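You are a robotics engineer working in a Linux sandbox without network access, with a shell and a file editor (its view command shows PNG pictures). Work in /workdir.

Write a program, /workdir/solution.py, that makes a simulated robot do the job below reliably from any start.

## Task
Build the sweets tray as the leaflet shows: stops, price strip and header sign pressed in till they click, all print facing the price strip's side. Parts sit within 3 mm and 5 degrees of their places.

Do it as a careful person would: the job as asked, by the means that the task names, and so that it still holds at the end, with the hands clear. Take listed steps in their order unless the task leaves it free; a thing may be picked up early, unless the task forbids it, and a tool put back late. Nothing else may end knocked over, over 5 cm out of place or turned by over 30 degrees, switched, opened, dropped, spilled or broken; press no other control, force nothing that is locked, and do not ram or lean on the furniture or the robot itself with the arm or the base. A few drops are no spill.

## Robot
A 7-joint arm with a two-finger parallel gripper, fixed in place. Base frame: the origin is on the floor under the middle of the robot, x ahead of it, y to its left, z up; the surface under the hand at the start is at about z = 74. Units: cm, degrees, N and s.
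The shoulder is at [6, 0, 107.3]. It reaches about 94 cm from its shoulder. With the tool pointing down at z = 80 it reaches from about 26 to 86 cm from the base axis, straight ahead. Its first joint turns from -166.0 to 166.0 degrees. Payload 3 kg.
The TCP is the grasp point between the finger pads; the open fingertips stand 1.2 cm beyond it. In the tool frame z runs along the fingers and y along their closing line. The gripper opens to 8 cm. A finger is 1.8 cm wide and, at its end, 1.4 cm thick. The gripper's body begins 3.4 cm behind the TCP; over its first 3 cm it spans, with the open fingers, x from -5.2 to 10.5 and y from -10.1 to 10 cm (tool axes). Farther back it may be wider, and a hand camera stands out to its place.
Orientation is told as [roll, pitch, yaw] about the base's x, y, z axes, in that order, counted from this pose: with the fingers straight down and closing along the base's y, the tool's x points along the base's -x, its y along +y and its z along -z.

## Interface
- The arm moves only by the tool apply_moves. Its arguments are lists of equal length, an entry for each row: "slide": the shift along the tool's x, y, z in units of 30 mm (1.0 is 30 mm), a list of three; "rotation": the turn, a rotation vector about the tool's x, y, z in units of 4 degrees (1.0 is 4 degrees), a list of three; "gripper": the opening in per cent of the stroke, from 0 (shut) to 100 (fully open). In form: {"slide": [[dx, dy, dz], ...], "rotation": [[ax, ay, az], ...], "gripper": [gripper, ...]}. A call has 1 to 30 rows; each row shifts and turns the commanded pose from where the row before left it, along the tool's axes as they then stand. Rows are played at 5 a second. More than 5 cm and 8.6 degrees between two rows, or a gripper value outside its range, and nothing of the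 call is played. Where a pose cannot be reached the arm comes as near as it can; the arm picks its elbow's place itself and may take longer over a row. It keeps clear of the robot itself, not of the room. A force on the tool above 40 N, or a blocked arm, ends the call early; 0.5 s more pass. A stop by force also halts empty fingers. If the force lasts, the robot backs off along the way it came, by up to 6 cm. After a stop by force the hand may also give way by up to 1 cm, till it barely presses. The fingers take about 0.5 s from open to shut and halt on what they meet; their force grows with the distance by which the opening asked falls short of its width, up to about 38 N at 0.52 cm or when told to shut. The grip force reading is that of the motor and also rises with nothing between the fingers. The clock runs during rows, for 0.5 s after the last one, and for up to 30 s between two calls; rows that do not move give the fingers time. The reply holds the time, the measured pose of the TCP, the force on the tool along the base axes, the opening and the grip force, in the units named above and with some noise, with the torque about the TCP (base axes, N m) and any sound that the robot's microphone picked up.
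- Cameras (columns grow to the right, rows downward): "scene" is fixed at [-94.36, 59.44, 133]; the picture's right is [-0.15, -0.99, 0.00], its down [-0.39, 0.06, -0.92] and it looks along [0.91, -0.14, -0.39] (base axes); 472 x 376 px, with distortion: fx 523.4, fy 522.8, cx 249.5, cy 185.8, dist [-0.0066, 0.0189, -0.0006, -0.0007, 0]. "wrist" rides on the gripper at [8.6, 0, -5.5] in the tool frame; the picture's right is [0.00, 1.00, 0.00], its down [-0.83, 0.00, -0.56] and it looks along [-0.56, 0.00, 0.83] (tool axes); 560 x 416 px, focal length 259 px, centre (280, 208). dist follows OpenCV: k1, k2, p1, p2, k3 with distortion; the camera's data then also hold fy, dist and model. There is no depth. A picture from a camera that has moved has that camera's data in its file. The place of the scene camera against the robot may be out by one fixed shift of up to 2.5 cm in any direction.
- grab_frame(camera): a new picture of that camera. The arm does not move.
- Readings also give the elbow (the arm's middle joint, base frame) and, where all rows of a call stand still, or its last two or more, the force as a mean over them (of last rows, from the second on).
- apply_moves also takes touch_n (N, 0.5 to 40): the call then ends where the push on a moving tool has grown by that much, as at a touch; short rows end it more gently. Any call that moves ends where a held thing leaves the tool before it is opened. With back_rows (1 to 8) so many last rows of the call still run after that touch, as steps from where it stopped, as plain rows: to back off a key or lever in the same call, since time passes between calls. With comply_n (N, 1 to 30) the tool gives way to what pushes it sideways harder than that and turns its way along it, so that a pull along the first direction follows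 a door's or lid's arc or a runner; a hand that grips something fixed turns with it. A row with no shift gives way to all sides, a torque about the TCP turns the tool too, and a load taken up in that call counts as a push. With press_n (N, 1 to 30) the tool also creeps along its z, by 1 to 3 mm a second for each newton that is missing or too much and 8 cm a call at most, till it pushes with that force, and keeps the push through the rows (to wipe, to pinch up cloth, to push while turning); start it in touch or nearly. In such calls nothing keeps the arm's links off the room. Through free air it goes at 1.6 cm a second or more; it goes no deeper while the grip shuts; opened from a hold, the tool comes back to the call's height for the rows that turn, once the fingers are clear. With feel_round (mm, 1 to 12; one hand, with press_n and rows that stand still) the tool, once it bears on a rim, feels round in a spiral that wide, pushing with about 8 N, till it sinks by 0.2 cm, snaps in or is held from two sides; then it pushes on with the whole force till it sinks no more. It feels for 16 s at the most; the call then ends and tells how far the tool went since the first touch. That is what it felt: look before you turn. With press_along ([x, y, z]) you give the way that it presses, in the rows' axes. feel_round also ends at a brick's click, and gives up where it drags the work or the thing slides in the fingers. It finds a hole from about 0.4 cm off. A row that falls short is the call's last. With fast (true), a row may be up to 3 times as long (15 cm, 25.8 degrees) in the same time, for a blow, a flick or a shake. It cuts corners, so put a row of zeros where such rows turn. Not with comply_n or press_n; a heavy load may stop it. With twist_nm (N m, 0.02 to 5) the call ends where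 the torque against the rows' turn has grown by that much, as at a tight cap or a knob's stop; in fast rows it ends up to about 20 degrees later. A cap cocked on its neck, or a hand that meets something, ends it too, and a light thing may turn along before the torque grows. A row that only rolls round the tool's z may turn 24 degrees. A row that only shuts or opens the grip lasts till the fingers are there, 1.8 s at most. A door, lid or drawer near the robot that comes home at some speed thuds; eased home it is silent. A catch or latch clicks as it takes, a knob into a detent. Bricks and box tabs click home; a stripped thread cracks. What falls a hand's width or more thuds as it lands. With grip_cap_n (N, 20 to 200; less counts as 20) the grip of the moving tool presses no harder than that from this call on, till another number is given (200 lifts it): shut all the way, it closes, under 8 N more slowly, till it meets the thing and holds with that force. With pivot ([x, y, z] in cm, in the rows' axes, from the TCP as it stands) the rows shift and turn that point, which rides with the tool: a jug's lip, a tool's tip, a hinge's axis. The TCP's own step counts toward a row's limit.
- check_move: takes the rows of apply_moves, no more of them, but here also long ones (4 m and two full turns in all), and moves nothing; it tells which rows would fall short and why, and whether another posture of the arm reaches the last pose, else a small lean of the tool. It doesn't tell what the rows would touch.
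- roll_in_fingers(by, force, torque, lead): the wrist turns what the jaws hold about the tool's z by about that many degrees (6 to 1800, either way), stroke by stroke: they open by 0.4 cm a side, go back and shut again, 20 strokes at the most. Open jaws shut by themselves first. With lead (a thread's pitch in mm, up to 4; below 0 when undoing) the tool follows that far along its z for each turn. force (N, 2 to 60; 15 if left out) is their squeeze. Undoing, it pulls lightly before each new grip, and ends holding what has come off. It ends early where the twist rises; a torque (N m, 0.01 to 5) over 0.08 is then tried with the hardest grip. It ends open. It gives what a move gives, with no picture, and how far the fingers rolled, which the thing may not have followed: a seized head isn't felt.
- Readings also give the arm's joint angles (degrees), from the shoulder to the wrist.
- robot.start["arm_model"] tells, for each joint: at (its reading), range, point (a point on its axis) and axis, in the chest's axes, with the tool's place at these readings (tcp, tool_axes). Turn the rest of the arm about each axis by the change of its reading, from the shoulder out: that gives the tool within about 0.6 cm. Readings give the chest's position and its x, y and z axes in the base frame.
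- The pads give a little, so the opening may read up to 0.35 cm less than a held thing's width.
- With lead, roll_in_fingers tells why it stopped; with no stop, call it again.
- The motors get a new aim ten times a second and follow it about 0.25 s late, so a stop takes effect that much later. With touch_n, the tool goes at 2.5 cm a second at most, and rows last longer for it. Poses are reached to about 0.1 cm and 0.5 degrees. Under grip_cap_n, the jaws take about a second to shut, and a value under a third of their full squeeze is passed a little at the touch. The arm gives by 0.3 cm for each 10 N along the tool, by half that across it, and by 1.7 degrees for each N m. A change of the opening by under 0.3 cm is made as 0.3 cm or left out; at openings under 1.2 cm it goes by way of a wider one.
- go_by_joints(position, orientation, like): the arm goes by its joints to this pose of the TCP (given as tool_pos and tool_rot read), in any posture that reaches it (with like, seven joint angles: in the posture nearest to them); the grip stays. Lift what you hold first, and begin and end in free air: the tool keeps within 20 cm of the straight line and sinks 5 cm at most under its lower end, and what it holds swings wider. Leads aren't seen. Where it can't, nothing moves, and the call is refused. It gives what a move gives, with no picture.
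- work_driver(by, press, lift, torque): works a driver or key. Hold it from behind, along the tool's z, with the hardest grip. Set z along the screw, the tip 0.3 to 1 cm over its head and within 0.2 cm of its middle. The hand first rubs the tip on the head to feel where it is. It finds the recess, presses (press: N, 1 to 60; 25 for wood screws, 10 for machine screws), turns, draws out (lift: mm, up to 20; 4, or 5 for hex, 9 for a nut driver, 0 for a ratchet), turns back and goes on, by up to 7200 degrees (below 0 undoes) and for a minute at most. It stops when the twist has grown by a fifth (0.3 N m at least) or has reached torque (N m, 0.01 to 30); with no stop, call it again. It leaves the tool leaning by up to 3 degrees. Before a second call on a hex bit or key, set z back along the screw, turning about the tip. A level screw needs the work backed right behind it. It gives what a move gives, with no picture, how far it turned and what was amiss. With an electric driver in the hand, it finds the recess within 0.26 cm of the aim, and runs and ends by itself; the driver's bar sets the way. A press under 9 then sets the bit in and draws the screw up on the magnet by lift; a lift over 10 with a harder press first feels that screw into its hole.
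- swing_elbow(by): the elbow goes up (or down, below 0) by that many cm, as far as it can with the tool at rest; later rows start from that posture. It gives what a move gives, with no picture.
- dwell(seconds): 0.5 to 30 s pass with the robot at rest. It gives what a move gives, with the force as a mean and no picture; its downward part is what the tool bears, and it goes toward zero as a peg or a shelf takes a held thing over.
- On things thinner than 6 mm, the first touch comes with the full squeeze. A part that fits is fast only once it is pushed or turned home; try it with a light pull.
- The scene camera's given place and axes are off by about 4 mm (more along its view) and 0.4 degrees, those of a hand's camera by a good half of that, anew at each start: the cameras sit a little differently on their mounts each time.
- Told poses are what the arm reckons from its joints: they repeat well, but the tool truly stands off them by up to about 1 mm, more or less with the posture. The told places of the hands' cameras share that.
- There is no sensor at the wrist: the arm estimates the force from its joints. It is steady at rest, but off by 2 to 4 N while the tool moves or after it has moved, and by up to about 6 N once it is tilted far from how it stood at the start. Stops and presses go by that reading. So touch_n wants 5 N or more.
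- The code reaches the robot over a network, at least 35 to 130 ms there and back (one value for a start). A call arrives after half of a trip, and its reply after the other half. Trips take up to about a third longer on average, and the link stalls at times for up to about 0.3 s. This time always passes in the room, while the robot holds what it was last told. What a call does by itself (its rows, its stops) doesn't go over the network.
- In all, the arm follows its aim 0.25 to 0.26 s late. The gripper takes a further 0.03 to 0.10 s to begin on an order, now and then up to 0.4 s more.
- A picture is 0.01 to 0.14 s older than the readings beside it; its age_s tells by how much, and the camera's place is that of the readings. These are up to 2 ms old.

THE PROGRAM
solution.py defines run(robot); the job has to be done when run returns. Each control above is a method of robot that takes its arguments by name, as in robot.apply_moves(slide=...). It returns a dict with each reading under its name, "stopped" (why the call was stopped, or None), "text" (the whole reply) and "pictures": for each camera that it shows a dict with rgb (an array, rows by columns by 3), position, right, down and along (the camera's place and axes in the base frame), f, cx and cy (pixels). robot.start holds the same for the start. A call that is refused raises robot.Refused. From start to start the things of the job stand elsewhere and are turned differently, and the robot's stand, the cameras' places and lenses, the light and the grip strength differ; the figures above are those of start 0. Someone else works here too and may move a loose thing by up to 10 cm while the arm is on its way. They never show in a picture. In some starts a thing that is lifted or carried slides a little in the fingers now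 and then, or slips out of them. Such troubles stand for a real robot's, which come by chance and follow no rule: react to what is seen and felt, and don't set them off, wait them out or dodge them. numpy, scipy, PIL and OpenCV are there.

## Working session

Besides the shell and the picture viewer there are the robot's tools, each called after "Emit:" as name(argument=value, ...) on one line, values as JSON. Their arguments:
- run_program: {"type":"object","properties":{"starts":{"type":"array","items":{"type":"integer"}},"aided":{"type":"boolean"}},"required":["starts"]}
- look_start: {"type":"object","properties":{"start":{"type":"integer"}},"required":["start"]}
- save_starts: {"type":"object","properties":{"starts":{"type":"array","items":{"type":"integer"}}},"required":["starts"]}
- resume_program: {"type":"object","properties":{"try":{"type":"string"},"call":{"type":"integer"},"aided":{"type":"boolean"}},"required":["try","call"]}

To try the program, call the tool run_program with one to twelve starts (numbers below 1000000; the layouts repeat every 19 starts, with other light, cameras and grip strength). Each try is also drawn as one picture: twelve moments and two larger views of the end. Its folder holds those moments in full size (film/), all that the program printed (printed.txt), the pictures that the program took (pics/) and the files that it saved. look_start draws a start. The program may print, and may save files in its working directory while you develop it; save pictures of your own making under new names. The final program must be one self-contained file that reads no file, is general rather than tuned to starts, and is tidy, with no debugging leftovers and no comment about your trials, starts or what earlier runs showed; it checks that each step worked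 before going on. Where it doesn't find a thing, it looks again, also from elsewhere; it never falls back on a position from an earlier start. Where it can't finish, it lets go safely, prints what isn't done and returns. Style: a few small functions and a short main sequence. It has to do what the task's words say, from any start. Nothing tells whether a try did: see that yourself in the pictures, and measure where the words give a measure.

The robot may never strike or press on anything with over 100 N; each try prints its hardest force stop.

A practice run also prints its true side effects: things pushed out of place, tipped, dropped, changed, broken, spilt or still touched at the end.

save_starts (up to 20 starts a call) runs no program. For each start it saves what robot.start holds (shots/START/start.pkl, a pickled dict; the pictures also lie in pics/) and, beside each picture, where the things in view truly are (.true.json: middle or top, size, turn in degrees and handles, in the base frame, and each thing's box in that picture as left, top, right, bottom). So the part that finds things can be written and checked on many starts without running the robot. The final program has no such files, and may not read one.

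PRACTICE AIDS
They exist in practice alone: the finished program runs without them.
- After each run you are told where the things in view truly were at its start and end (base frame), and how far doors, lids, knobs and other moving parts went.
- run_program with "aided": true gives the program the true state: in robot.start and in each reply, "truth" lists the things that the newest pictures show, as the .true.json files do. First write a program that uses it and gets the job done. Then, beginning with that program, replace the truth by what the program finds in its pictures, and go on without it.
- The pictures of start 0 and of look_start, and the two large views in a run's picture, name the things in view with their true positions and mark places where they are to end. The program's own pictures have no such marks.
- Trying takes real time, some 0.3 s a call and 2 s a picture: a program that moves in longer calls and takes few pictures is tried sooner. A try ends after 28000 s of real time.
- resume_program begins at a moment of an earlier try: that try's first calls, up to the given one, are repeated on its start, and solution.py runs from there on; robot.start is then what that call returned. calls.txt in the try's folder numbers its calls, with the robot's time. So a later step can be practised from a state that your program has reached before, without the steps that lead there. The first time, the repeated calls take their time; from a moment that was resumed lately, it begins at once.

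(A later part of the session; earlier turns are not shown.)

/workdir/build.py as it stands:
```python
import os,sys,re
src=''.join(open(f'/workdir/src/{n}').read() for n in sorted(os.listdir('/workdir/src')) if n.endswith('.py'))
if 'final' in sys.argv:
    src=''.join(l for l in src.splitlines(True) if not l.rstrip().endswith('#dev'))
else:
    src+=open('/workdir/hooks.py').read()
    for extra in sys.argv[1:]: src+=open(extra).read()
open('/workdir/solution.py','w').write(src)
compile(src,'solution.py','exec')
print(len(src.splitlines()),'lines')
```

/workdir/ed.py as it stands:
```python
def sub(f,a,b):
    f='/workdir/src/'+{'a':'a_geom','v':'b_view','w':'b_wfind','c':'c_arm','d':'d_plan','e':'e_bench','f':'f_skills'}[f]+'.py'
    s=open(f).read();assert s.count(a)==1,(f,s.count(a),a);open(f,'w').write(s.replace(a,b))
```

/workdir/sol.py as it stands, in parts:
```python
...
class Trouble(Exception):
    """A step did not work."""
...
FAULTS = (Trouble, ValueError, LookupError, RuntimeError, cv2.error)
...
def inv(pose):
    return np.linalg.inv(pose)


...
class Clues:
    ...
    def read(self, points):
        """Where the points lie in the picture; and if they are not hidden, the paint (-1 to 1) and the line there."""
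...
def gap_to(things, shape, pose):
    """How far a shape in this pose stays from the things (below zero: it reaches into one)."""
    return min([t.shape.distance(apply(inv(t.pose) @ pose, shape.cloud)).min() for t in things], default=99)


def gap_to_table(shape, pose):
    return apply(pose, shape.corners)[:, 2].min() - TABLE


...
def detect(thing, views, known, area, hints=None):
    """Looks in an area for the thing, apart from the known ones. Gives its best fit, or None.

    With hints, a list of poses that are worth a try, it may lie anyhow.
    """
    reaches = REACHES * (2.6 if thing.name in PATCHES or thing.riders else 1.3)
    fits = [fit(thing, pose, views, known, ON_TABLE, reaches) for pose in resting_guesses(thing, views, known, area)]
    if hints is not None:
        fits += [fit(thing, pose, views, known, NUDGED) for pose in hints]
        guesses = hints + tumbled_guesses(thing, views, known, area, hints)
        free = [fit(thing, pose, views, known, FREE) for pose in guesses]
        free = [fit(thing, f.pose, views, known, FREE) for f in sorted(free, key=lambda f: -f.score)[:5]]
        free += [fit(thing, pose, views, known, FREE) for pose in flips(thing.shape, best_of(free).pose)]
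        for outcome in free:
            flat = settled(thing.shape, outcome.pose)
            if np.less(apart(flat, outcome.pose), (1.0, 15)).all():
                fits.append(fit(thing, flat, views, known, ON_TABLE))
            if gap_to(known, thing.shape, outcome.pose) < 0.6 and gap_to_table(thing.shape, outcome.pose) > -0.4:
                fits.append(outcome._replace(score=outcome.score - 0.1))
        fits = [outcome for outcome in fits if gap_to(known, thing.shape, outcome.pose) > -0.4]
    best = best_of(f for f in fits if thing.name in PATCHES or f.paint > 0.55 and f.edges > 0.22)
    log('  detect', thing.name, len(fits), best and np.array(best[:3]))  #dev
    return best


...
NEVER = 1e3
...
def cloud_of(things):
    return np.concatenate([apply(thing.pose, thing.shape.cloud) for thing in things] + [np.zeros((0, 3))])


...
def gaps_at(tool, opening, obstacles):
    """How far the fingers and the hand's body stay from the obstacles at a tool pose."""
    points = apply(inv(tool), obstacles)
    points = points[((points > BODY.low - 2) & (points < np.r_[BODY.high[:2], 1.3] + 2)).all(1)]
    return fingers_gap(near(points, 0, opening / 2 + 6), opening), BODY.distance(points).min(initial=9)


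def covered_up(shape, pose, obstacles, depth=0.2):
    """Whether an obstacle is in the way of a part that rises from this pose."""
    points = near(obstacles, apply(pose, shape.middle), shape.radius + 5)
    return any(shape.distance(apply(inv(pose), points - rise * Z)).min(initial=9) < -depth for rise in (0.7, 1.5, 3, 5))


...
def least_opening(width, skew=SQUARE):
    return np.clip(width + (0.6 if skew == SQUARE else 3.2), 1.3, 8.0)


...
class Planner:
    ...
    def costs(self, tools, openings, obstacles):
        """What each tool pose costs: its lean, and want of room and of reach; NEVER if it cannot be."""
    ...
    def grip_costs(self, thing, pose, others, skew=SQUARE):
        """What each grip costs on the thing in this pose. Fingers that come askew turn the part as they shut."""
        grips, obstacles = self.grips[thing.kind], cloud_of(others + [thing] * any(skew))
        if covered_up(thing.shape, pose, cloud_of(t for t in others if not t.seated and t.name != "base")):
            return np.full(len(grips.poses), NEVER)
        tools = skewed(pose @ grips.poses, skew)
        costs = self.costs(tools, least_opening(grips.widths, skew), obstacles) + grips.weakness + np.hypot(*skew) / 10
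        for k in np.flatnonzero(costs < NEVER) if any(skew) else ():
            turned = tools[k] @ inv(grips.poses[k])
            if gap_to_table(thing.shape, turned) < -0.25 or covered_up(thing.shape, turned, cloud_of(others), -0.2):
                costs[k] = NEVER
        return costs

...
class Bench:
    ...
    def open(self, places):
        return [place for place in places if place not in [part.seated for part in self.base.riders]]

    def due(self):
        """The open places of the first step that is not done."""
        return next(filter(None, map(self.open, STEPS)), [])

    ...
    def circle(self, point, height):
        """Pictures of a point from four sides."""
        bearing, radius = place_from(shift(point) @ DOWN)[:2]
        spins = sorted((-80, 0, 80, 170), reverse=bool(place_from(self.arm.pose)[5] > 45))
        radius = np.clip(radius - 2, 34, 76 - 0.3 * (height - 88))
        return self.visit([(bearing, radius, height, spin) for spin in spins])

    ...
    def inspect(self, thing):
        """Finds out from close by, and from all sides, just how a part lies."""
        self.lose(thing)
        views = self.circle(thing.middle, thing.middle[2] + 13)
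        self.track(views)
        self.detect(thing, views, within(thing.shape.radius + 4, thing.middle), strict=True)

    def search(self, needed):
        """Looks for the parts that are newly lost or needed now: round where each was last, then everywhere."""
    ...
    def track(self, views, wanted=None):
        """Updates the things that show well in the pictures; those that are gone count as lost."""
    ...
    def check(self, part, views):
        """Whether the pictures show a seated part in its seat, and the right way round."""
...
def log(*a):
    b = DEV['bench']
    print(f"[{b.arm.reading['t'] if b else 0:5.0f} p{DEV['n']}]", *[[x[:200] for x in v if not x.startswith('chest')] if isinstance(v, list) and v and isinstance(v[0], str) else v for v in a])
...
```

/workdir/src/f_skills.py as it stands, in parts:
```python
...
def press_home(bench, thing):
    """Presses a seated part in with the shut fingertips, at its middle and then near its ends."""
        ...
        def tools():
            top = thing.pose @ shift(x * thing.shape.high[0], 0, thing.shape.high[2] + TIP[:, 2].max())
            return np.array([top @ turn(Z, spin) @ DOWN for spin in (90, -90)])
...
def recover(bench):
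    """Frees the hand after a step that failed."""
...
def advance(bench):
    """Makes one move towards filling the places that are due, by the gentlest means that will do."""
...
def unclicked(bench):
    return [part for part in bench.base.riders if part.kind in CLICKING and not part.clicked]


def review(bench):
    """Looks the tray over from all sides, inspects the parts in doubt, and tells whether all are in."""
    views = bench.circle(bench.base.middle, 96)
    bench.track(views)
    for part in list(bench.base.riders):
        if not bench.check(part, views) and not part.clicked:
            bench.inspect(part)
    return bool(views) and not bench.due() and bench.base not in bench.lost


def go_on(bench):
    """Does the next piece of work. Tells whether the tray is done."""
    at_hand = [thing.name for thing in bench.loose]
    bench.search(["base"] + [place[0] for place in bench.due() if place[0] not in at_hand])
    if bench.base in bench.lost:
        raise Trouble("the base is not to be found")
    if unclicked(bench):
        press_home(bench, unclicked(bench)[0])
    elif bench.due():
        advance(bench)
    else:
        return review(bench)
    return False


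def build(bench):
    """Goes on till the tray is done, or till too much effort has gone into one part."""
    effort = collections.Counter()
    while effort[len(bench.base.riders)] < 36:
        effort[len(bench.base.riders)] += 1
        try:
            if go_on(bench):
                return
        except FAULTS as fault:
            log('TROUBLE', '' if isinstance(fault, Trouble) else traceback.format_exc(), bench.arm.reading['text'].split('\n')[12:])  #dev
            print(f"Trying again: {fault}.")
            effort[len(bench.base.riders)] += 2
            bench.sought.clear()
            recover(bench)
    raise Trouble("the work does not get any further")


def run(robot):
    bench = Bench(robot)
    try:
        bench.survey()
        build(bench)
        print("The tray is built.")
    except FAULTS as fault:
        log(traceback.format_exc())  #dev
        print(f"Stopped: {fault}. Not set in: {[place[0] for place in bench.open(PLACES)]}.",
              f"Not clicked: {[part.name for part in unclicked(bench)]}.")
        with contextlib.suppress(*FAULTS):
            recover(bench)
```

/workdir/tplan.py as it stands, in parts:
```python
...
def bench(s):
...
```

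View /workdir/v/a.png

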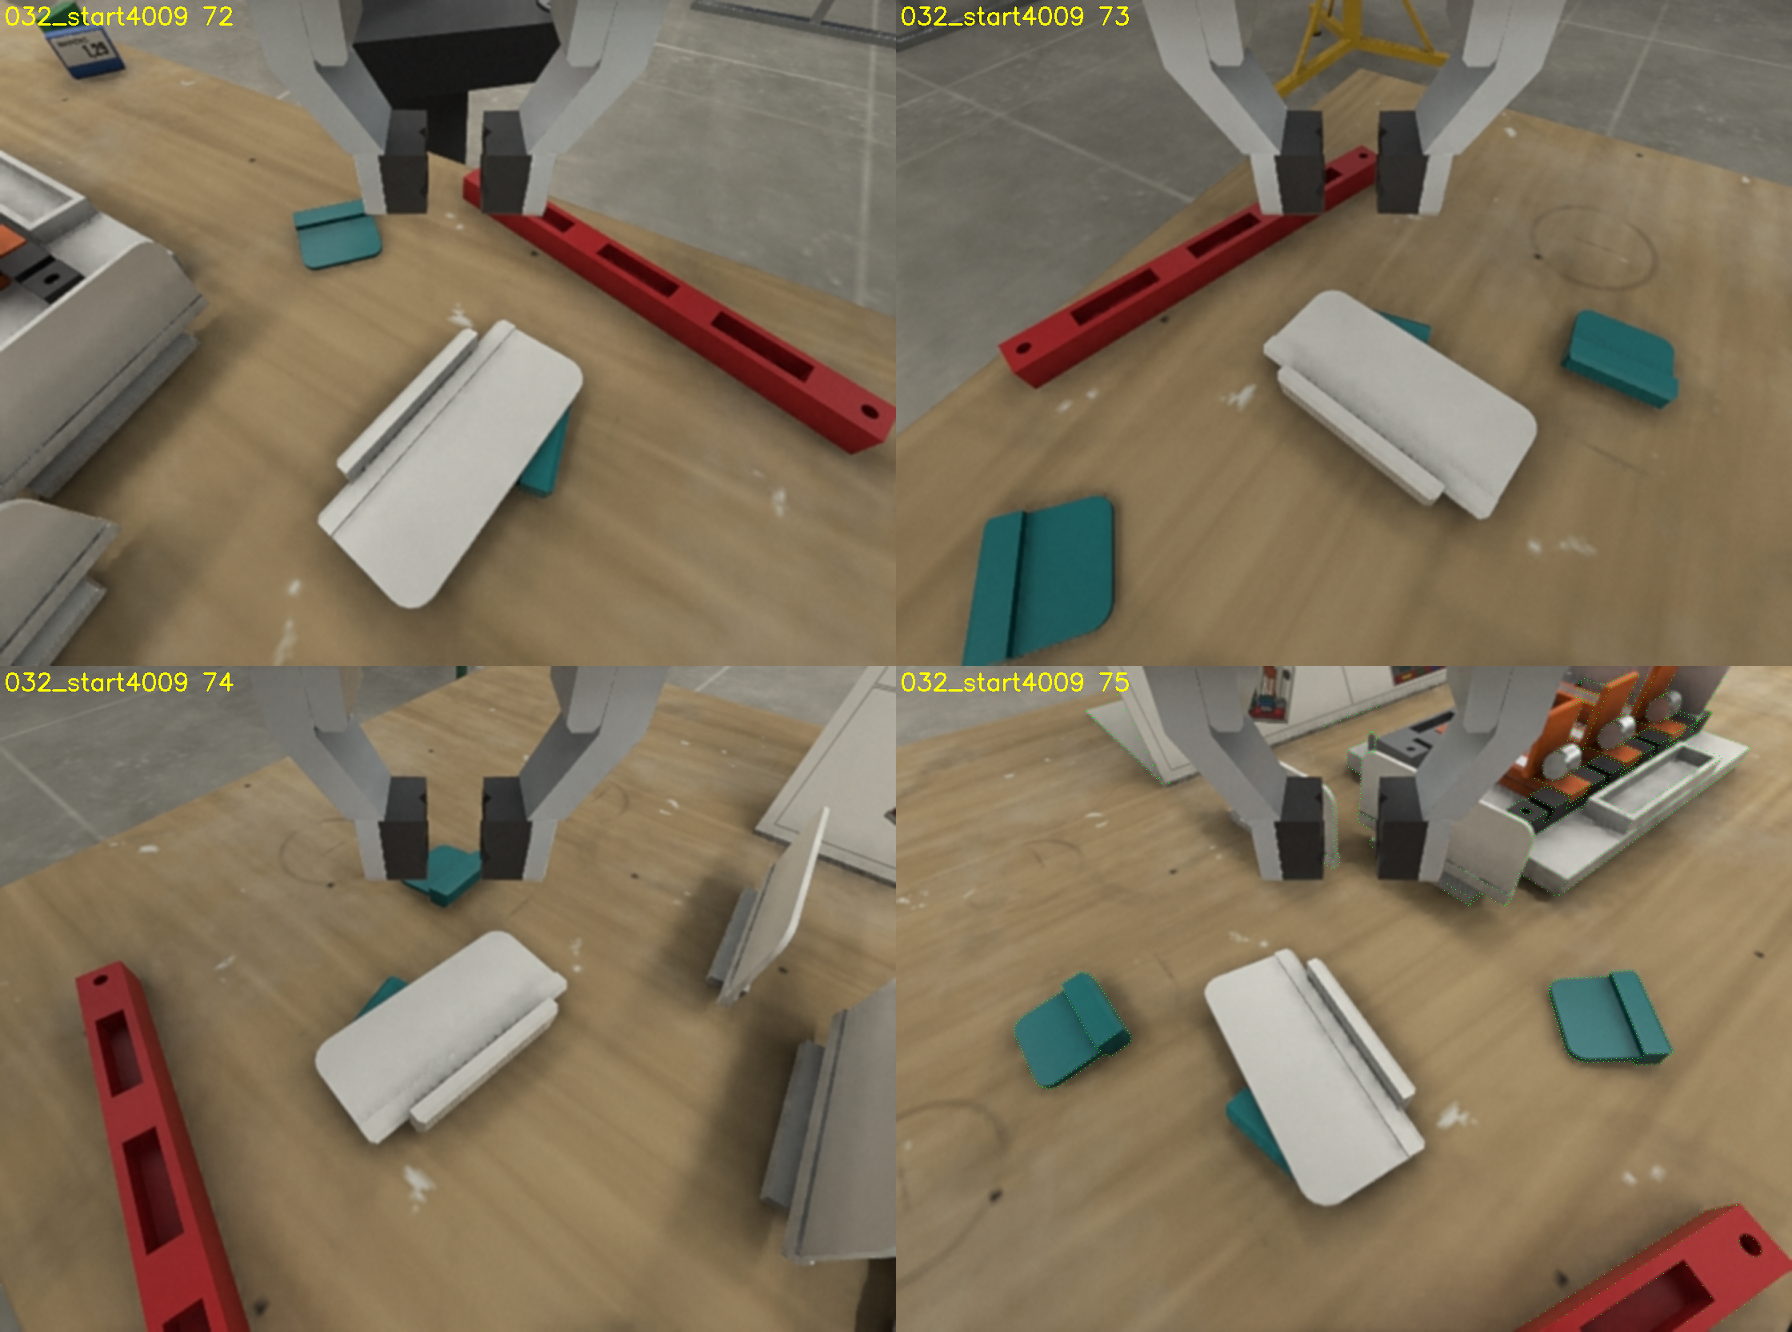

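```bash
cd /workdir && export OMP_NUM_THREADS=1 OPENBLAS_NUM_THREADS=1 && python - <<'E'
from ed import sub
sub('w','''            if gap_to(known, thing.shape, outcome.pose) < 0.6 and gap_to_table(thing.shape, outcome.pose) > -0.4:
                fits.append(outcome._replace(score=outcome.score - 0.1))
''','''            if gap_to_table(thing.shape, outcome.pose) > -0.4:
                propped = gap_to(known, thing.shape, outcome.pose) < 0.6
                fits.append(outcome._replace(score=outcome.score - (0.1 if propped else 0.25)))
''')
sub('d','''            turned = tools[k] @ inv(grips.poses[k])
            if gap_to_table(thing.shape, turned) < -0.25 or covered_up(thing.shape, turned, cloud_of(others), -0.2):
                costs[k] = NEVER
''','''            turned, around = tools[k] @ inv(grips.poses[k]), cloud_of(others)
            if (gap_to_table(thing.shape, turned) < -0.25 or covered_up(thing.shape, turned, around, -0.2)
                    or gaps_at(tools[k], least_opening(grips.widths[k]), around)[0] < 0):
                costs[k] = NEVER
''')
sub('f','''        try:
            if go_on(bench):
                return
''','''        try:
            if faults > 2:
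                faults = 0
                review(bench)
            if go_on(bench):
                return
''')
sub('f','''    effort = collections.Counter()
''','''    effort, faults = collections.Counter(), 0
''')
E
grep -n "effort" src/f_skills.py
```

```text
349:    """Goes on till the tray is done, or till too much effort has gone into one part."""
350:    effort, faults = collections.Counter(), 0
351:    while effort[len(bench.base.riders)] < 36:
352:        effort[len(bench.base.riders)] += 1
362:            effort[len(bench.base.riders)] += 2
```

```bash
cd /workdir && export OMP_NUM_THREADS=1 OPENBLAS_NUM_THREADS=1 && python - <<'E'
s=open('src/f_skills.py').read()
a=s.index('def review(');b=s.index('def run(')
new='''def review(bench):
    """Looks the tray over from all sides, inspects the parts in doubt, and tells whether all are in."""
    views = bench.circle(bench.base.middle, 96)
    bench.track(views)
    bench.sought.clear()
    for part in list(bench.base.riders):
        if not bench.check(part, views) and not part.clicked:
            bench.inspect(part)
    return bool(views) and not (bench.due() or unclicked(bench) or bench.base in bench.lost)


def go_on(bench, stuck):
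    """Does the next piece of work; if there is none, or the work is stuck, looks the tray over. Tells if it is done."""
    at_hand = [thing.name for thing in bench.loose]
    bench.search(["base"] + [place[0] for place in bench.due() if place[0] not in at_hand])
    if bench.base in bench.lost:
        raise Trouble("the base is not to be found")
    if stuck or not (bench.due() or unclicked(bench)):
        return review(bench)
    if unclicked(bench):
        press_home(bench, unclicked(bench)[0])
    else:
        advance(bench)
    return False


def build(bench):
    """Goes on till the tray is done, or till too much effort has gone into one part."""
    effort, failures = collections.Counter(), 0
    while effort[len(bench.base.riders)] < 36:
        effort[len(bench.base.riders)] += 1
        try:
            if go_on(bench, stuck=failures == 3):
                return
            failures = 0
        except FAULTS as fault:
            log('TROUBLE', '' if isinstance(fault, Trouble) else traceback.format_exc(), bench.arm.reading['text'].split('\\n')[12:])  #dev
            print(f"Trying again: {fault}.")
            effort[len(bench.base.riders)] += 2
            failures += 1
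            recover(bench)
    raise Trouble("the work does not get any further")


'''
open('src/f_skills.py','w').write(s[:a]+new+s[b:])
E
grep -vE "travel|^ *$| see " runs/032_start4003/printed.txt | awk '/TESTDROP wide/{f=1} f' | cut -c1-170 | head -34; grep -vE "travel|^ *$| see " runs/032_start4008/printed.txt | awk '/MOVE wide/{f=1} f' | cut -c1-170 | head -12; time python tcase.py 032_
```

```text
[  120 p18] TESTDROP wide rail back [ 3.22 -5.94  0.  ] height 3.8
[  126 p18] TROUBLE  []
Trying again: test drop.
[  126 p18] LOST wide rail
[  144 p22]   detect wide rail 18 [2.68 0.97 0.83]
[  144 p22]   found wide rail [ 47.   29.   75.6 -45.   -0.    0.5   0.9] None err [-0.1  0.1  0. ] tilt 27/27
[  144 p22] LOST wide rail
[  168 p24]   twist 31.9 [68.1, 8.7, -31.8, 140.8, 8.6, 32.0, -6.0]
[  174 p25]   twist 43.9 [80.4, 10.3, -43.8, 140.6, 13.4, 32.7, 70.6]
[  174 p26]   detect wide rail 14 [2.74 0.96 0.83]
[  174 p26]   found wide rail [ 47.   29.   75.7 -45.   -0.    0.5   0.9] None err [-0.1  0.1  0.1] tilt 27/27
[  174 p26] MOVE wide rail [ 47.   29.   75.7 -45.   -0.    0.5   0.9] cost 10.3 grip [-2.2  0.   2. ] 4.1 lean 32 skew (0, 22) ('wide rail', 0, -6.15, 0)
[  193 p27] TROUBLE  ["stopped in row 18: the force on the tool changed by as much as was asked; the commanded pose now lies on the row's line, as far along as the tool g
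Trying again: the hand met something on its way to the wide rail.
[  197 p27] MOVE wide rail [ 47.1  29.   75.7 -45.   -0.    0.5   0.9] cost 10.8 grip [-2.2  0.   2. ] 4.1 lean 32 skew (0, -22) ('wide rail', 0, -6.15, 0)
[  215 p29]   gripped 4.14 4.1 36.3 [-0.2, 0.7, 5.5] [-0.05 -0.09 -0.16  0.38  0.12  0.06]
[  216 p29] TROUBLE  []
Trying again: no spot for the wide rail.
[  216 p29] TROUBLE in recover f the above exception, another exception occurred:
Traceback (most recent call last):
  File "solution.py", line 1687, in recover
    return put_down(bench)
  File "solution.py", line 1588, in put_down
    raise Trouble(f"no spot for the {thing.name}")
<run_path>.Trouble: no spot for the wide rail
[  218 p29] LOST wide rail
[  240 p33]   detect wide rail 19 [2.86 0.98 0.88]
[  240 p33]   found wide rail [ 46.6  28.7  74.8 -45.3  -0.    0.    1. ] None err [-0.1  0.1  0. ] tilt 0/0
[  240 p33] LOST wide rail
[  258 p34]   twist 25.2 [9.1, 8.8, 25.2, 141.7, -7.2, 30.6, 5.3]
[  264 p35]   twist 31.2 [3.0, 9.0, 31.2, 142.1, -9.4, 30.0, -73.3]
[  271 p36]   twist 43.7 [-10.1, 11.2, 43.7, 141.4, -15.0, 31.7, -159.3]
[  271 p37]   detect wide rail 19 [2.77 0.94 0.83]
[  271 p37]   found wide rail [ 46.6  28.6  74.8 -45.4  -0.    0.    1. ] None err [-0.1  0.   0. ] tilt 0/0
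[   96 p16] MOVE wide rail [ 25.   23.6  74.8 -44.8  -0.    0.    1. ] cost 8.3 grip [-2.2  0.   2. ] 4.1 lean 16 skew (0, 0) ('wide rail', 0, -6.15, 0)
[  113 p16]   twist 40.6 [14.3, -2.6, 40.6, 168.0, 59.1, 20.9, 43.1]
[  118 p17] TROUBLE  ["stopped in row 17: the force on the tool changed by as much as was asked; the commanded pose now lies on the row's line, as far along as the tool g
Trying again: the hand met something on its way to the wide rail.
[  122 p17] MOVE wide rail [ 25.   23.6  74.8 -44.8  -0.    0.    1. ] cost 8.3 grip [-2.2  0.   2. ] 4.1 lean 16 skew (0, 0) ('wide rail', 0, -6.15, 0)
[  132 p18] LOST wide rail
[  132 p18] TROUBLE  []
Trying again: the wide rail is not where it was.
[  159 p22]   detect wide rail 17 [2.91 0.97 0.94]
[  159 p22]   found wide rail [ 22.5  28.4  74.8 -45.2   0.   -0.    1. ] None err [0. 0. 0.] tilt 0/0
[  159 p22] LOST wide rail
[  187 p26]   detect wide rail 13 [2.87 0.93 0.95]
032_1934:27 s0 narrow rail [1.97 0.8  0.45] err 2.4 tilt 7/3 4s BAD
032_1934:91 s0 divider [2.03 0.97 0.44] err 0.6 tilt 78/99 6s BAD
032_1934:95 s1 divider [2.04 0.9  0.4 ] err 0.7 tilt 90/99 6s BAD
032_4004:47 s0 divider [2.31 0.92 0.42] err 0.3 tilt 99/99 6s BAD
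032_4004:123 s0 stop [1.92 0.58 0.47] err 4.0 tilt 0/90 5s BAD
5 bad of 63
real	2m47.376s
user	5m8.712s
sys	0m14.538s
```

```bash
cd /workdir && cp -r src old/src_033 && python build.py
```

```text
1894 lines
```

Emit:
run_program(starts=[1934,4012,4013,4014,4015,4016,4017,4018,4019,4020,4021,4022], aided=true)

```text
start 1934: the program ran to its end; ended at 960 s after 497 calls; force stops 0; side effects: none; picture: runs/033_start1934/film.png
truly, at the start (base frame, cm): display tray base middle [70.2, -12.9, 75.5], turned 180.0 degrees; narrow notched rail middle [52.7, -4.3, 74.8], turned -90.0 degrees; wide notched rail middle [45.1, -8.2, 74.8], turned -85.0 degrees; lane divider middle [75.8, 9.4, 77.1], turned -12.0 degrees; lane divider middle [57.4, 18.5, 77.1], turned 20.0 degrees; lane divider middle [87.3, 29.9, 77.1], turned 170.0 degrees; lane divider middle [76.7, 25.1, 77.1], turned 126.0 degrees; spring pusher middle [61.4, -29.1, 76.9], turned 96.0 degrees; price tag middle [56.0, -51.6, 75.8], turned 114.0 degrees; spring pusher middle [59.5, -36.9, 76.9], turned 82.0 degrees; price tag middle [45.7, -29.3, 75.8], turned -105.0 degrees; spring pusher middle [68.6, -47.8, 76.9], turned 93.0 degrees; price tag middle [55.1, -45.1, 75.8], turned 115.0 degrees; front stop middle [68.0, 16.3, 74.5], turned 176.0 degrees; front stop middle [63.7, 30.1, 74.5], turned -132.0 degrees; front stop middle [66.1, 4.7, 74.5], turned 157.0 degrees
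truly, at the end (base frame, cm): display tray base middle [70.2, -12.9, 75.5], turned 180.0 degrees; narrow notched rail middle [70.2, -18.8, 76.6], turned 0.0 degrees; wide notched rail middle [70.3, -6.7, 76.6], turned 180.0 degrees; lane divider middle [80.8, -13.2, 78.9], turned 0.0 degrees; lane divider middle [73.8, -13.2, 78.9], turned 180.0 degrees; lane divider middle [59.8, -13.2, 78.9], turned 0.0 degrees; lane divider middle [66.8, -13.3, 78.9], turned 180.0 degrees; spring pusher middle [63.2, -13.3, 78.7], turned 180.0 degrees; price tag middle [77.3, -3.3, 78.4], turned 180.0 degrees; spring pusher middle [70.3, -13.2, 78.7], turned 180.0 degrees; price tag middle [70.3, -3.3, 78.4], turned 180.0 degrees; spring pusher middle [77.3, -13.3, 78.7], turned 180.0 degrees; price tag middle [63.3, -3.3, 78.4], turned 180.0 degrees; front stop middle [63.3, -5.7, 78.6], turned 0.0 degrees; front stop middle [77.3, -5.7, 78.6], turned 0.0 degrees; front stop middle [70.3, -5.7, 78.6], turned 0.0 degrees

start 4012: the program ran to its end; ended at 1087 s after 561 calls; force stops 0; side effects: none; picture: runs/033_start4012/film.png
truly, at the start (base frame, cm): display tray base middle [47.2, 47.3, 75.5], turned -45.0 degrees; narrow notched rail middle [36.9, 33.3, 74.8], turned -42.0 degrees; wide notched rail middle [55.1, 26.7, 74.8], turned 44.0 degrees; lane divider middle [25.1, 84.9, 77.1], turned 22.0 degrees; lane divider middle [26.2, 53.8, 77.1], turned -71.0 degrees; lane divider middle [19.7, 60.7, 77.1], turned -70.0 degrees; lane divider middle [12.7, 47.2, 77.1], turned -121.0 degrees; spring pusher middle [77.4, 45.3, 76.9], turned -128.0 degrees; price tag middle [62.0, 3.9, 75.8], turned -129.0 degrees; spring pusher middle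 [59.6, 21.7, 76.9], turned -51.0 degrees; price tag middle [64.9, 10.1, 75.8], turned 108.0 degrees; spring pusher middle [69.7, 13.4, 76.9], turned 44.0 degrees; price tag middle [25.1, 36.9, 75.8], turned -85.0 degrees; front stop middle [20.0, 78.1, 74.5], turned 4.0 degrees; front stop middle [42.4, 70.5, 74.5], turned 114.0 degrees; front stop middle [32.7, 68.5, 74.5], turned 133.0 degrees
truly, at the end (base frame, cm): display tray base middle [47.2, 47.3, 75.5], turned -45.0 degrees; narrow notched rail middle [51.4, 51.5, 76.6], turned 135.0 degrees; wide notched rail middle [42.9, 43.0, 76.6], turned -45.0 degrees; lane divider middle [55.0, 40.3, 78.9], turned 135.0 degrees; lane divider middle [45.1, 50.1, 78.9], turned 135.0 degrees; lane divider middle [40.1, 55.0, 78.9], turned 135.0 degrees; lane divider middle [50.0, 45.2, 78.9], turned 135.0 degrees; spring pusher middle [52.5, 42.7, 78.7], turned -45.0 degrees; price tag middle [35.5, 45.5, 78.4], turned -45.0 degrees; spring pusher middle [42.5, 52.5, 78.7], turned -45.0 degrees; price tag middle [40.4, 40.5, 78.4], turned -44.0 degrees; spring pusher middle [47.5, 47.6, 78.7], turned -45.0 degrees; price tag middle [45.4, 35.6, 78.4], turned -45.0 degrees; front stop middle [42.2, 42.3, 78.6], turned -45.0 degrees; front stop middle [47.1, 37.3, 78.6], turned -45.0 degrees; front stop middle [37.2, 47.2, 78.6], turned -45.0 degrees

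start 4013: the program ran to its end; ended at 1196 s after 635 calls; force stops 0; side effects: none; picture: runs/033_start4013/film.png
truly, at the start (base frame, cm): display tray base middle [60.4, 38.3, 75.5], turned -34.0 degrees; narrow notched rail middle [49.4, 24.7, 74.8], turned -41.0 degrees; wide notched rail middle [48.2, 15.9, 74.8], turned -48.0 degrees; lane divider middle [51.4, 55.7, 77.1], turned -43.0 degrees; lane divider middle [47.9, 61.9, 77.1], turned -62.0 degrees; lane divider middle [34.5, 60.6, 77.1], turned -33.0 degrees; lane divider middle [36.6, 75.5, 77.1], turned -88.0 degrees; spring pusher middle [67.0, 16.3, 76.9], turned -56.0 degrees; price tag middle [87.7, -7.2, 75.8], turned 3.0 degrees; spring pusher middle [76.9, 13.7, 76.9], turned -62.0 degrees; price tag middle [71.8, -3.7, 75.8], turned 48.0 degrees; spring pusher middle [84.5, 7.8, 76.9], turned 135.0 degrees; price tag middle [70.6, 2.8, 75.8], turned -45.0 degrees; front stop middle [36.9, 44.6, 74.5], turned 43.0 degrees; front stop middle [15.2, 64.2, 74.5], turned 60.0 degrees; front stop middle [39.4, 52.6, 74.5], turned 112.0 degrees
truly, at the end (base frame, cm): display tray base middle [60.4, 38.3, 75.5], turned -34.0 degrees; narrow notched rail middle [63.7, 43.3, 76.6], turned -34.0 degrees; wide notched rail middle [57.0, 33.3, 76.6], turned -34.0 degrees; lane divider middle [52.0, 44.6, 78.9], turned 146.0 degrees; lane divider middle [57.8, 40.7, 78.9], turned 146.0 degrees; lane divider middle [63.6, 36.8, 78.9], turned 146.0 degrees; lane divider middle [69.4, 32.8, 78.9], turned 146.0 degrees; spring pusher middle [66.5, 34.8, 78.7], turned -34.0 degrees; price tag middle [49.3, 34.3, 78.4], turned -34.0 degrees; spring pusher middle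 [60.7, 38.7, 78.7], turned -34.0 degrees; price tag middle [55.1, 30.4, 78.4], turned -34.0 degrees; spring pusher middle [54.9, 42.6, 78.7], turned -34.0 degrees; price tag middle [60.8, 26.5, 78.4], turned -34.0 degrees; front stop middle [62.2, 28.5, 78.6], turned 146.0 degrees; front stop middle [50.7, 36.4, 78.6], turned -34.0 degrees; front stop middle [56.4, 32.4, 78.6], turned -34.0 degrees

start 4014: the program ran to its end; ended at 959 s after 518 calls; force stops 0; side effects: none; picture: runs/033_start4014/film.png
truly, at the start (base frame, cm): display tray base middle [50.8, 36.6, 75.5], turned -45.0 degrees; narrow notched rail middle [40.5, 26.4, 74.8], turned -41.0 degrees; wide notched rail middle [35.2, 21.3, 74.8], turned -41.0 degrees; lane divider middle [40.5, 52.4, 77.1], turned -63.0 degrees; lane divider middle [35.7, 59.6, 77.1], turned 147.0 degrees; lane divider middle [29.5, 69.5, 77.1], turned 62.0 degrees; lane divider middle [28.8, 42.5, 77.1], turned 106.0 degrees; spring pusher middle [58.9, 17.5, 76.9], turned -46.0 degrees; price tag middle [48.9, 11.7, 75.8], turned -163.0 degrees; spring pusher middle [64.7, 9.8, 76.9], turned -34.0 degrees; price tag middle [83.7, 5.9, 75.8], turned 150.0 degrees; spring pusher middle [71.9, -0.3, 76.9], turned -170.0 degrees; price tag middle [85.9, 27.4, 75.8], turned 130.0 degrees; front stop middle [19.9, 67.8, 74.5], turned 13.0 degrees; front stop middle [22.6, 54.3, 74.5], turned 45.0 degrees; front stop middle [8.3, 60.8, 74.5], turned 153.0 degrees
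truly, at the end (base frame, cm): display tray base middle [50.8, 36.7, 75.5], turned -45.0 degrees; narrow notched rail middle [55.0, 40.8, 76.6], turned 135.0 degrees; wide notched rail middle [46.4, 32.3, 76.6], turned -45.0 degrees; lane divider middle [58.5, 29.5, 78.9], turned 135.0 degrees; lane divider middle [48.6, 39.5, 78.9], turned -45.0 degrees; lane divider middle [43.6, 44.4, 78.9], turned -45.0 degrees; lane divider middle [53.5, 34.5, 78.9], turned 135.0 degrees; spring pusher middle [46.1, 41.9, 78.7], turned -45.0 degrees; price tag middle [39.0, 34.8, 78.4], turned -45.0 degrees; spring pusher middle [56.0, 32.0, 78.7], turned -45.0 degrees; price tag middle [44.0, 29.9, 78.4], turned -45.0 degrees; spring pusher middle [51.1, 36.9, 78.7], turned -45.0 degrees; price tag middle [48.9, 25.0, 78.4], turned -45.0 degrees; front stop middle [50.7, 26.7, 78.6], turned -45.0 degrees; front stop middle [40.8, 36.6, 78.6], turned 135.0 degrees; front stop middle [45.7, 31.6, 78.6], turned -45.0 degrees

start 4015: the program ran to its end; ended at 1089 s after 600 calls; force stops 0; side effects: none; picture: runs/033_start4015/film.png
truly, at the start (base frame, cm): display tray base middle [50.8, 43.7, 75.5], turned -45.0 degrees; narrow notched rail middle [40.1, 33.0, 74.8], turned -48.0 degrees; wide notched rail middle [35.0, 29.8, 74.8], turned -42.0 degrees; lane divider middle [39.5, 62.7, 77.1], turned -74.0 degrees; lane divider middle [20.1, 57.2, 77.1], turned 40.0 degrees; lane divider middle [26.5, 84.8, 77.1], turned -161.0 degrees; lane divider middle [33.0, 75.8, 77.1], turned -54.0 degrees; spring pusher middle [78.9, 13.9, 76.9], turned -60.0 degrees; price tag middle [62.1, 28.1, 75.8], turned -94.0 degrees; spring pusher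 middle [66.9, 16.2, 76.9], turned -69.0 degrees; price tag middle [75.3, -3.0, 75.8], turned -107.0 degrees; spring pusher middle [51.3, 12.1, 76.9], turned -156.0 degrees; price tag middle [68.3, 33.6, 75.8], turned -146.0 degrees; front stop middle [33.7, 52.5, 74.5], turned -39.0 degrees; front stop middle [13.7, 67.5, 74.5], turned -72.0 degrees; front stop middle [27.9, 58.6, 74.5], turned 152.0 degrees
truly, at the end (base frame, cm): display tray base middle [50.8, 43.7, 75.5], turned -45.0 degrees; narrow notched rail middle [55.0, 47.9, 76.6], turned 135.0 degrees; wide notched rail middle [46.4, 39.4, 76.6], turned -45.0 degrees; lane divider middle [43.6, 51.5, 78.9], turned -45.0 degrees; lane divider middle [48.6, 46.5, 78.9], turned 135.0 degrees; lane divider middle [58.6, 36.7, 78.9], turned -45.0 degrees; lane divider middle [53.6, 41.6, 78.9], turned -45.0 degrees; spring pusher middle [46.1, 49.0, 78.7], turned -45.0 degrees; price tag middle [39.0, 41.9, 78.4], turned -45.0 degrees; spring pusher middle [56.1, 39.2, 78.7], turned -45.0 degrees; price tag middle [44.0, 37.0, 78.4], turned -45.0 degrees; spring pusher middle [51.0, 44.0, 78.7], turned -45.0 degrees; price tag middle [48.9, 32.0, 78.4], turned -45.0 degrees; front stop middle [50.7, 33.8, 78.6], turned 135.0 degrees; front stop middle [45.7, 38.7, 78.6], turned -45.0 degrees; front stop middle [40.8, 43.7, 78.6], turned -45.0 degrees

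start 4016: the program ran to its end; ended at 1340 s after 713 calls; force stops 0; side effects: none; picture: runs/033_start4016/film.png
truly, at the start (base frame, cm): display tray base middle [54.3, 47.2, 75.5], turned -45.0 degrees; narrow notched rail middle [43.4, 37.1, 74.8], turned -41.0 degrees; wide notched rail middle [51.8, 20.0, 74.8], turned -48.0 degrees; lane divider middle [38.8, 58.7, 77.1], turned -28.0 degrees; lane divider middle [25.6, 57.5, 77.1], turned -131.0 degrees; lane divider middle [32.7, 76.7, 77.1], turned -49.0 degrees; lane divider middle [26.4, 85.3, 77.1], turned 131.0 degrees; spring pusher middle [62.5, 24.6, 76.9], turned -44.0 degrees; price tag middle [75.1, 3.1, 75.8], turned 89.0 degrees; spring pusher middle [68.1, 20.9, 76.9], turned -47.0 degrees; price tag middle [84.3, 8.7, 75.8], turned 87.0 degrees; spring pusher middle [70.9, 14.0, 76.9], turned -50.0 degrees; price tag middle [81.6, 18.6, 75.8], turned 150.0 degrees; front stop middle [27.3, 40.6, 74.5], turned 110.0 degrees; front stop middle [21.7, 50.8, 76.3], turned 137.0 degrees; front stop middle [45.8, 77.1, 74.5], turned 176.0 degrees
truly, at the end (base frame, cm): display tray base middle [54.3, 47.2, 75.5], turned -45.0 degrees; narrow notched rail middle [58.5, 51.4, 76.6], turned 135.0 degrees; wide notched rail middle [50.0, 43.0, 76.6], turned -45.0 degrees; lane divider middle [62.1, 40.1, 78.9], turned 135.0 degrees; lane divider middle [47.1, 55.0, 78.9], turned 135.0 degrees; lane divider middle [52.2, 50.0, 78.9], turned -45.0 degrees; lane divider middle [57.1, 45.1, 78.9], turned 135.0 degrees; spring pusher middle [54.6, 47.6, 78.7], turned -45.0 degrees; price tag middle [42.6, 45.4, 78.4], turned -45.0 degrees; spring pusher middle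 [49.6, 52.5, 78.7], turned -45.0 degrees; price tag middle [47.5, 40.5, 78.4], turned -45.0 degrees; spring pusher middle [59.5, 42.6, 78.7], turned -45.0 degrees; price tag middle [52.5, 35.5, 78.4], turned -45.0 degrees; front stop middle [49.3, 42.3, 78.6], turned 135.0 degrees; front stop middle [44.3, 47.2, 78.6], turned 135.0 degrees; front stop middle [54.2, 37.3, 78.6], turned -45.0 degrees

start 4017: the program ran to its end; ended at 1048 s after 558 calls; force stops 0; side effects: none; picture: runs/033_start4017/film.png
truly, at the start (base frame, cm): display tray base middle [47.2, 40.2, 75.5], turned -45.0 degrees; narrow notched rail middle [35.4, 29.2, 74.8], turned -47.0 degrees; wide notched rail middle [30.5, 26.1, 74.8], turned -47.0 degrees; lane divider middle [26.8, 50.1, 77.1], turned -76.0 degrees; lane divider middle [6.6, 47.2, 77.1], turned 56.0 degrees; lane divider middle [15.3, 78.4, 77.1], turned 54.0 degrees; lane divider middle [15.2, 62.5, 77.1], turned 47.0 degrees; spring pusher middle [84.5, 5.0, 76.9], turned 39.0 degrees; price tag middle [58.6, 10.7, 75.8], turned -174.0 degrees; spring pusher middle [68.3, 24.3, 76.9], turned 81.0 degrees; price tag middle [65.2, 13.5, 75.8], turned 163.0 degrees; spring pusher middle [73.9, -4.4, 76.9], turned 107.0 degrees; price tag middle [73.0, 7.5, 75.8], turned 54.0 degrees; front stop middle [10.7, 57.8, 74.5], turned -83.0 degrees; front stop middle [31.4, 72.8, 74.5], turned 59.0 degrees; front stop middle [15.0, 37.5, 74.5], turned 10.0 degrees
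truly, at the end (base frame, cm): display tray base middle [47.2, 40.2, 75.5], turned -45.0 degrees; narrow notched rail middle [51.4, 44.4, 76.6], turned 135.0 degrees; wide notched rail middle [42.9, 35.8, 76.6], turned -45.0 degrees; lane divider middle [50.0, 38.0, 78.9], turned 135.0 degrees; lane divider middle [54.9, 33.0, 78.9], turned -45.0 degrees; lane divider middle [40.1, 47.9, 78.9], turned 135.0 degrees; lane divider middle [45.1, 42.9, 78.9], turned -45.0 degrees; spring pusher middle [47.5, 40.4, 78.7], turned -45.0 degrees; price tag middle [35.5, 38.4, 78.4], turned -45.0 degrees; spring pusher middle [52.5, 35.5, 78.7], turned -45.0 degrees; price tag middle [40.5, 33.4, 78.4], turned -45.0 degrees; spring pusher middle [42.6, 45.5, 78.7], turned -45.0 degrees; price tag middle [45.4, 28.5, 78.4], turned -45.0 degrees; front stop middle [42.2, 35.1, 78.6], turned -45.0 degrees; front stop middle [37.3, 40.1, 78.6], turned -45.0 degrees; front stop middle [47.2, 30.2, 78.6], turned -45.0 degrees

start 4018: the program ran to its end; ended at 1281 s after 686 calls; force stops 0; side effects: none; picture: runs/033_start4018/film.png
truly, at the start (base frame, cm): display tray base middle [50.8, 36.6, 75.5], turned -45.0 degrees; narrow notched rail middle [40.8, 25.9, 74.8], turned -47.0 degrees; wide notched rail middle [37.1, 18.7, 74.8], turned -44.0 degrees; lane divider middle [33.7, 51.6, 77.1], turned -37.0 degrees; lane divider middle [38.4, 47.4, 77.1], turned -44.0 degrees; lane divider middle [25.9, 69.7, 77.1], turned -41.0 degrees; lane divider middle [22.5, 52.4, 77.1], turned 104.0 degrees; spring pusher middle [75.4, -8.7, 76.9], turned 104.0 degrees; price tag middle [59.3, 10.4, 75.8], turned 138.0 degrees; spring pusher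 middle [65.3, 16.7, 76.9], turned -42.0 degrees; price tag middle [54.4, 15.0, 75.8], turned -166.0 degrees; spring pusher middle [75.1, 4.8, 76.9], turned -45.0 degrees; price tag middle [62.7, 5.7, 75.8], turned 10.0 degrees; front stop middle [45.0, 59.8, 74.5], turned 132.0 degrees; front stop middle [31.3, 61.9, 74.5], turned 108.0 degrees; front stop middle [18.5, 33.8, 74.5], turned 154.0 degrees
truly, at the end (base frame, cm): display tray base middle [50.8, 36.6, 75.5], turned -45.0 degrees; narrow notched rail middle [55.0, 40.8, 76.6], turned 135.0 degrees; wide notched rail middle [46.5, 32.3, 76.6], turned -45.0 degrees; lane divider middle [53.6, 34.5, 78.9], turned -45.0 degrees; lane divider middle [58.5, 29.5, 78.9], turned -45.0 degrees; lane divider middle [43.7, 44.4, 78.9], turned 135.0 degrees; lane divider middle [48.6, 39.4, 78.9], turned -45.0 degrees; spring pusher middle [46.1, 41.9, 78.7], turned -45.0 degrees; price tag middle [39.1, 34.8, 78.4], turned -45.0 degrees; spring pusher middle [56.1, 32.0, 78.7], turned -45.0 degrees; price tag middle [44.0, 29.8, 78.4], turned -45.0 degrees; spring pusher middle [51.1, 36.9, 78.7], turned -45.0 degrees; price tag middle [49.0, 24.9, 78.4], turned -45.0 degrees; front stop middle [50.8, 26.6, 78.6], turned -45.0 degrees; front stop middle [40.9, 36.5, 78.6], turned 135.0 degrees; front stop middle [45.8, 31.6, 78.6], turned -45.0 degrees

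start 4019: the program ran to its end; ended at 966 s after 520 calls; force stops 0; side effects: none; picture: runs/033_start4019/film.png
truly, at the start (base frame, cm): display tray base middle [43.7, 43.7, 75.5], turned -45.0 degrees; narrow notched rail middle [34.8, 29.1, 74.8], turned -44.0 degrees; wide notched rail middle [27.1, 29.7, 74.8], turned -45.0 degrees; lane divider middle [0.9, 76.0, 77.1], turned 105.0 degrees; lane divider middle [22.3, 81.3, 77.1], turned -174.0 degrees; lane divider middle [33.3, 78.8, 77.1], turned -46.0 degrees; lane divider middle [15.0, 54.9, 77.1], turned 16.0 degrees; spring pusher middle [53.6, 27.0, 76.9], turned -32.0 degrees; price tag middle [72.6, 16.7, 75.8], turned -36.0 degrees; spring pusher middle [57.5, 18.4, 76.9], turned 140.0 degrees; price tag middle [60.4, 2.0, 75.8], turned -125.0 degrees; spring pusher middle [67.7, 9.0, 76.9], turned -132.0 degrees; price tag middle [42.8, 13.6, 75.8], turned 125.0 degrees; front stop middle [11.6, 68.0, 74.5], turned 121.0 degrees; front stop middle [36.0, 68.4, 74.5], turned -148.0 degrees; front stop middle [28.3, 62.5, 74.5], turned 3.0 degrees
truly, at the end (base frame, cm): display tray base middle [43.7, 43.7, 75.5], turned -45.0 degrees; narrow notched rail middle [47.9, 47.9, 76.6], turned 135.0 degrees; wide notched rail middle [39.4, 39.4, 76.6], turned -45.0 degrees; lane divider middle [36.5, 51.5, 78.9], turned 135.0 degrees; lane divider middle [51.4, 36.6, 78.9], turned -45.0 degrees; lane divider middle [46.5, 41.5, 78.9], turned 135.0 degrees; lane divider middle [41.5, 46.5, 78.9], turned 135.0 degrees; spring pusher middle [44.0, 44.0, 78.7], turned -45.0 degrees; price tag middle [32.0, 41.9, 78.4], turned -45.0 degrees; spring pusher middle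 [48.9, 39.1, 78.7], turned -45.0 degrees; price tag middle [37.0, 36.9, 78.4], turned -45.0 degrees; spring pusher middle [39.0, 49.0, 78.7], turned -45.0 degrees; price tag middle [41.9, 32.0, 78.4], turned -45.0 degrees; front stop middle [33.7, 43.7, 78.6], turned 135.0 degrees; front stop middle [43.6, 33.8, 78.6], turned 135.0 degrees; front stop middle [38.7, 38.7, 78.6], turned 135.0 degrees

start 4020: the program ran to its end; ended at 1236 s after 669 calls; force stops 0; side effects: none; picture: runs/033_start4020/film.png
truly, at the start (base frame, cm): display tray base middle [54.3, 47.2, 75.5], turned -45.0 degrees; narrow notched rail middle [43.7, 36.6, 74.8], turned -45.0 degrees; wide notched rail middle [44.3, 28.8, 74.8], turned -47.0 degrees; lane divider middle [32.0, 57.0, 77.1], turned -51.0 degrees; lane divider middle [19.5, 60.3, 77.1], turned -14.0 degrees; lane divider middle [30.3, 69.5, 77.1], turned -37.0 degrees; lane divider middle [30.5, 79.3, 77.1], turned 151.0 degrees; spring pusher middle [63.1, 29.5, 76.9], turned -43.0 degrees; price tag middle [64.6, 11.6, 75.8], turned -42.0 degrees; spring pusher middle [74.2, 26.9, 76.9], turned 144.0 degrees; price tag middle [91.6, 23.8, 75.8], turned -103.0 degrees; spring pusher middle [74.5, 16.5, 76.9], turned -48.0 degrees; price tag middle [82.6, 8.6, 75.8], turned 48.0 degrees; front stop middle [46.4, 69.5, 74.5], turned 154.0 degrees; front stop middle [40.9, 75.2, 74.5], turned 95.0 degrees; front stop middle [32.4, 48.5, 74.5], turned -153.0 degrees
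truly, at the end (base frame, cm): display tray base middle [54.3, 47.2, 75.5], turned -45.0 degrees; narrow notched rail middle [58.5, 51.4, 76.6], turned 135.0 degrees; wide notched rail middle [49.9, 42.9, 76.6], turned -45.0 degrees; lane divider middle [47.2, 55.0, 78.9], turned 135.0 degrees; lane divider middle [57.1, 45.1, 78.9], turned 135.0 degrees; lane divider middle [52.1, 50.0, 78.9], turned 135.0 degrees; lane divider middle [62.0, 40.1, 78.9], turned -45.0 degrees; spring pusher middle [49.6, 52.5, 78.7], turned -45.0 degrees; price tag middle [42.6, 45.4, 78.4], turned -45.0 degrees; spring pusher middle [54.6, 47.5, 78.7], turned -45.0 degrees; price tag middle [47.5, 40.5, 78.4], turned -45.0 degrees; spring pusher middle [59.6, 42.6, 78.7], turned -45.0 degrees; price tag middle [52.5, 35.5, 78.4], turned -45.0 degrees; front stop middle [44.3, 47.1, 78.6], turned -45.0 degrees; front stop middle [49.2, 42.2, 78.6], turned -45.0 degrees; front stop middle [54.2, 37.3, 78.6], turned 135.0 degrees

start 4021: the program ran to its end; ended at 1140 s after 632 calls; force stops 0; side effects: none; picture: runs/033_start4021/film.png
truly, at the start (base frame, cm): display tray base middle [71.8, -10.0, 75.5], turned -90.0 degrees; narrow notched rail middle [56.8, -10.0, 74.8], turned -90.0 degrees; wide notched rail middle [50.7, -9.5, 74.8], turned -94.0 degrees; lane divider middle [56.9, 23.2, 77.1], turned -4.0 degrees; lane divider middle [76.3, 10.9, 77.1], turned -94.0 degrees; lane divider middle [48.6, 13.8, 77.1], turned -174.0 degrees; lane divider middle [75.7, 30.7, 77.1], turned 122.0 degrees; spring pusher middle [64.0, -36.6, 76.9], turned -90.0 degrees; price tag middle [75.4, -30.6, 75.8], turned -106.0 degrees; spring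 pusher middle [67.2, -51.2, 76.9], turned 94.0 degrees; price tag middle [64.8, -28.2, 75.8], turned -18.0 degrees; spring pusher middle [53.1, -50.0, 76.9], turned -144.0 degrees; price tag middle [50.6, -27.2, 75.8], turned 98.0 degrees; front stop middle [68.4, 41.1, 74.5], turned -101.0 degrees; front stop middle [79.6, 18.7, 74.5], turned -77.0 degrees; front stop middle [65.9, 19.9, 74.5], turned 103.0 degrees
truly, at the end (base frame, cm): display tray base middle [71.8, -10.0, 75.5], turned -90.0 degrees; narrow notched rail middle [77.7, -10.0, 76.6], turned 90.0 degrees; wide notched rail middle [65.7, -10.1, 76.6], turned -90.0 degrees; lane divider middle [72.2, -13.5, 78.9], turned -90.0 degrees; lane divider middle [72.3, 0.5, 78.9], turned -90.0 degrees; lane divider middle [72.2, -20.5, 78.9], turned -90.0 degrees; lane divider middle [72.2, -6.5, 78.9], turned -90.0 degrees; spring pusher middle [72.2, -17.0, 78.7], turned -90.0 degrees; price tag middle [62.3, -3.0, 78.4], turned -90.0 degrees; spring pusher middle [72.3, -3.0, 78.7], turned -90.0 degrees; price tag middle [62.2, -10.1, 78.4], turned -90.0 degrees; spring pusher middle [72.2, -10.0, 78.7], turned -90.0 degrees; price tag middle [62.3, -17.1, 78.4], turned -90.0 degrees; front stop middle [64.7, -3.1, 78.6], turned -90.0 degrees; front stop middle [64.7, -10.1, 78.6], turned -90.0 degrees; front stop middle [64.7, -17.1, 78.6], turned -90.0 degrees

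start 4022: the program ran to its end; ended at 1025 s after 568 calls; force stops 0; side effects: none; picture: runs/033_start4022/film.png
truly, at the start (base frame, cm): display tray base middle [54.3, 40.2, 75.5], turned -45.0 degrees; narrow notched rail middle [40.4, 54.6, 74.8], turned -142.0 degrees; wide notched rail middle [45.7, 22.8, 74.8], turned -31.0 degrees; lane divider middle [24.9, 48.6, 77.1], turned 128.0 degrees; lane divider middle [35.3, 58.9, 77.1], turned -50.0 degrees; lane divider middle [30.3, 65.7, 77.1], turned -11.0 degrees; lane divider middle [25.5, 77.0, 77.1], turned 145.0 degrees; spring pusher middle [88.6, 30.6, 76.9], turned 124.0 degrees; price tag middle [57.1, 7.1, 75.8], turned -67.0 degrees; spring pusher middle [74.7, 6.3, 76.9], turned 155.0 degrees; price tag middle [83.4, 13.3, 75.8], turned -178.0 degrees; spring pusher middle [66.9, 19.9, 76.9], turned -130.0 degrees; price tag middle [65.4, 10.4, 75.8], turned 168.0 degrees; front stop middle [12.9, 68.3, 74.5], turned 171.0 degrees; front stop middle [19.5, 60.8, 74.5], turned 61.0 degrees; front stop middle [43.2, 68.2, 74.5], turned -90.0 degrees
truly, at the end (base frame, cm): display tray base middle [54.3, 40.2, 75.5], turned -45.0 degrees; narrow notched rail middle [58.5, 44.4, 76.6], turned 135.0 degrees; wide notched rail middle [50.0, 35.8, 76.6], turned -45.0 degrees; lane divider middle [62.1, 33.1, 78.9], turned 135.0 degrees; lane divider middle [52.1, 42.9, 78.9], turned 135.0 degrees; lane divider middle [57.1, 38.0, 78.9], turned 135.0 degrees; lane divider middle [47.2, 47.9, 78.9], turned -45.0 degrees; spring pusher middle [59.6, 35.6, 78.7], turned -45.0 degrees; price tag middle [42.6, 38.3, 78.4], turned -45.0 degrees; spring pusher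 middle [49.6, 45.4, 78.7], turned -45.0 degrees; price tag middle [47.5, 33.4, 78.4], turned -45.0 degrees; spring pusher middle [54.6, 40.5, 78.7], turned -45.0 degrees; price tag middle [52.5, 28.5, 78.4], turned -45.0 degrees; front stop middle [54.3, 30.2, 78.6], turned 135.0 degrees; front stop middle [44.4, 40.1, 78.6], turned -45.0 degrees; front stop middle [49.3, 35.1, 78.6], turned -45.0 degrees
```

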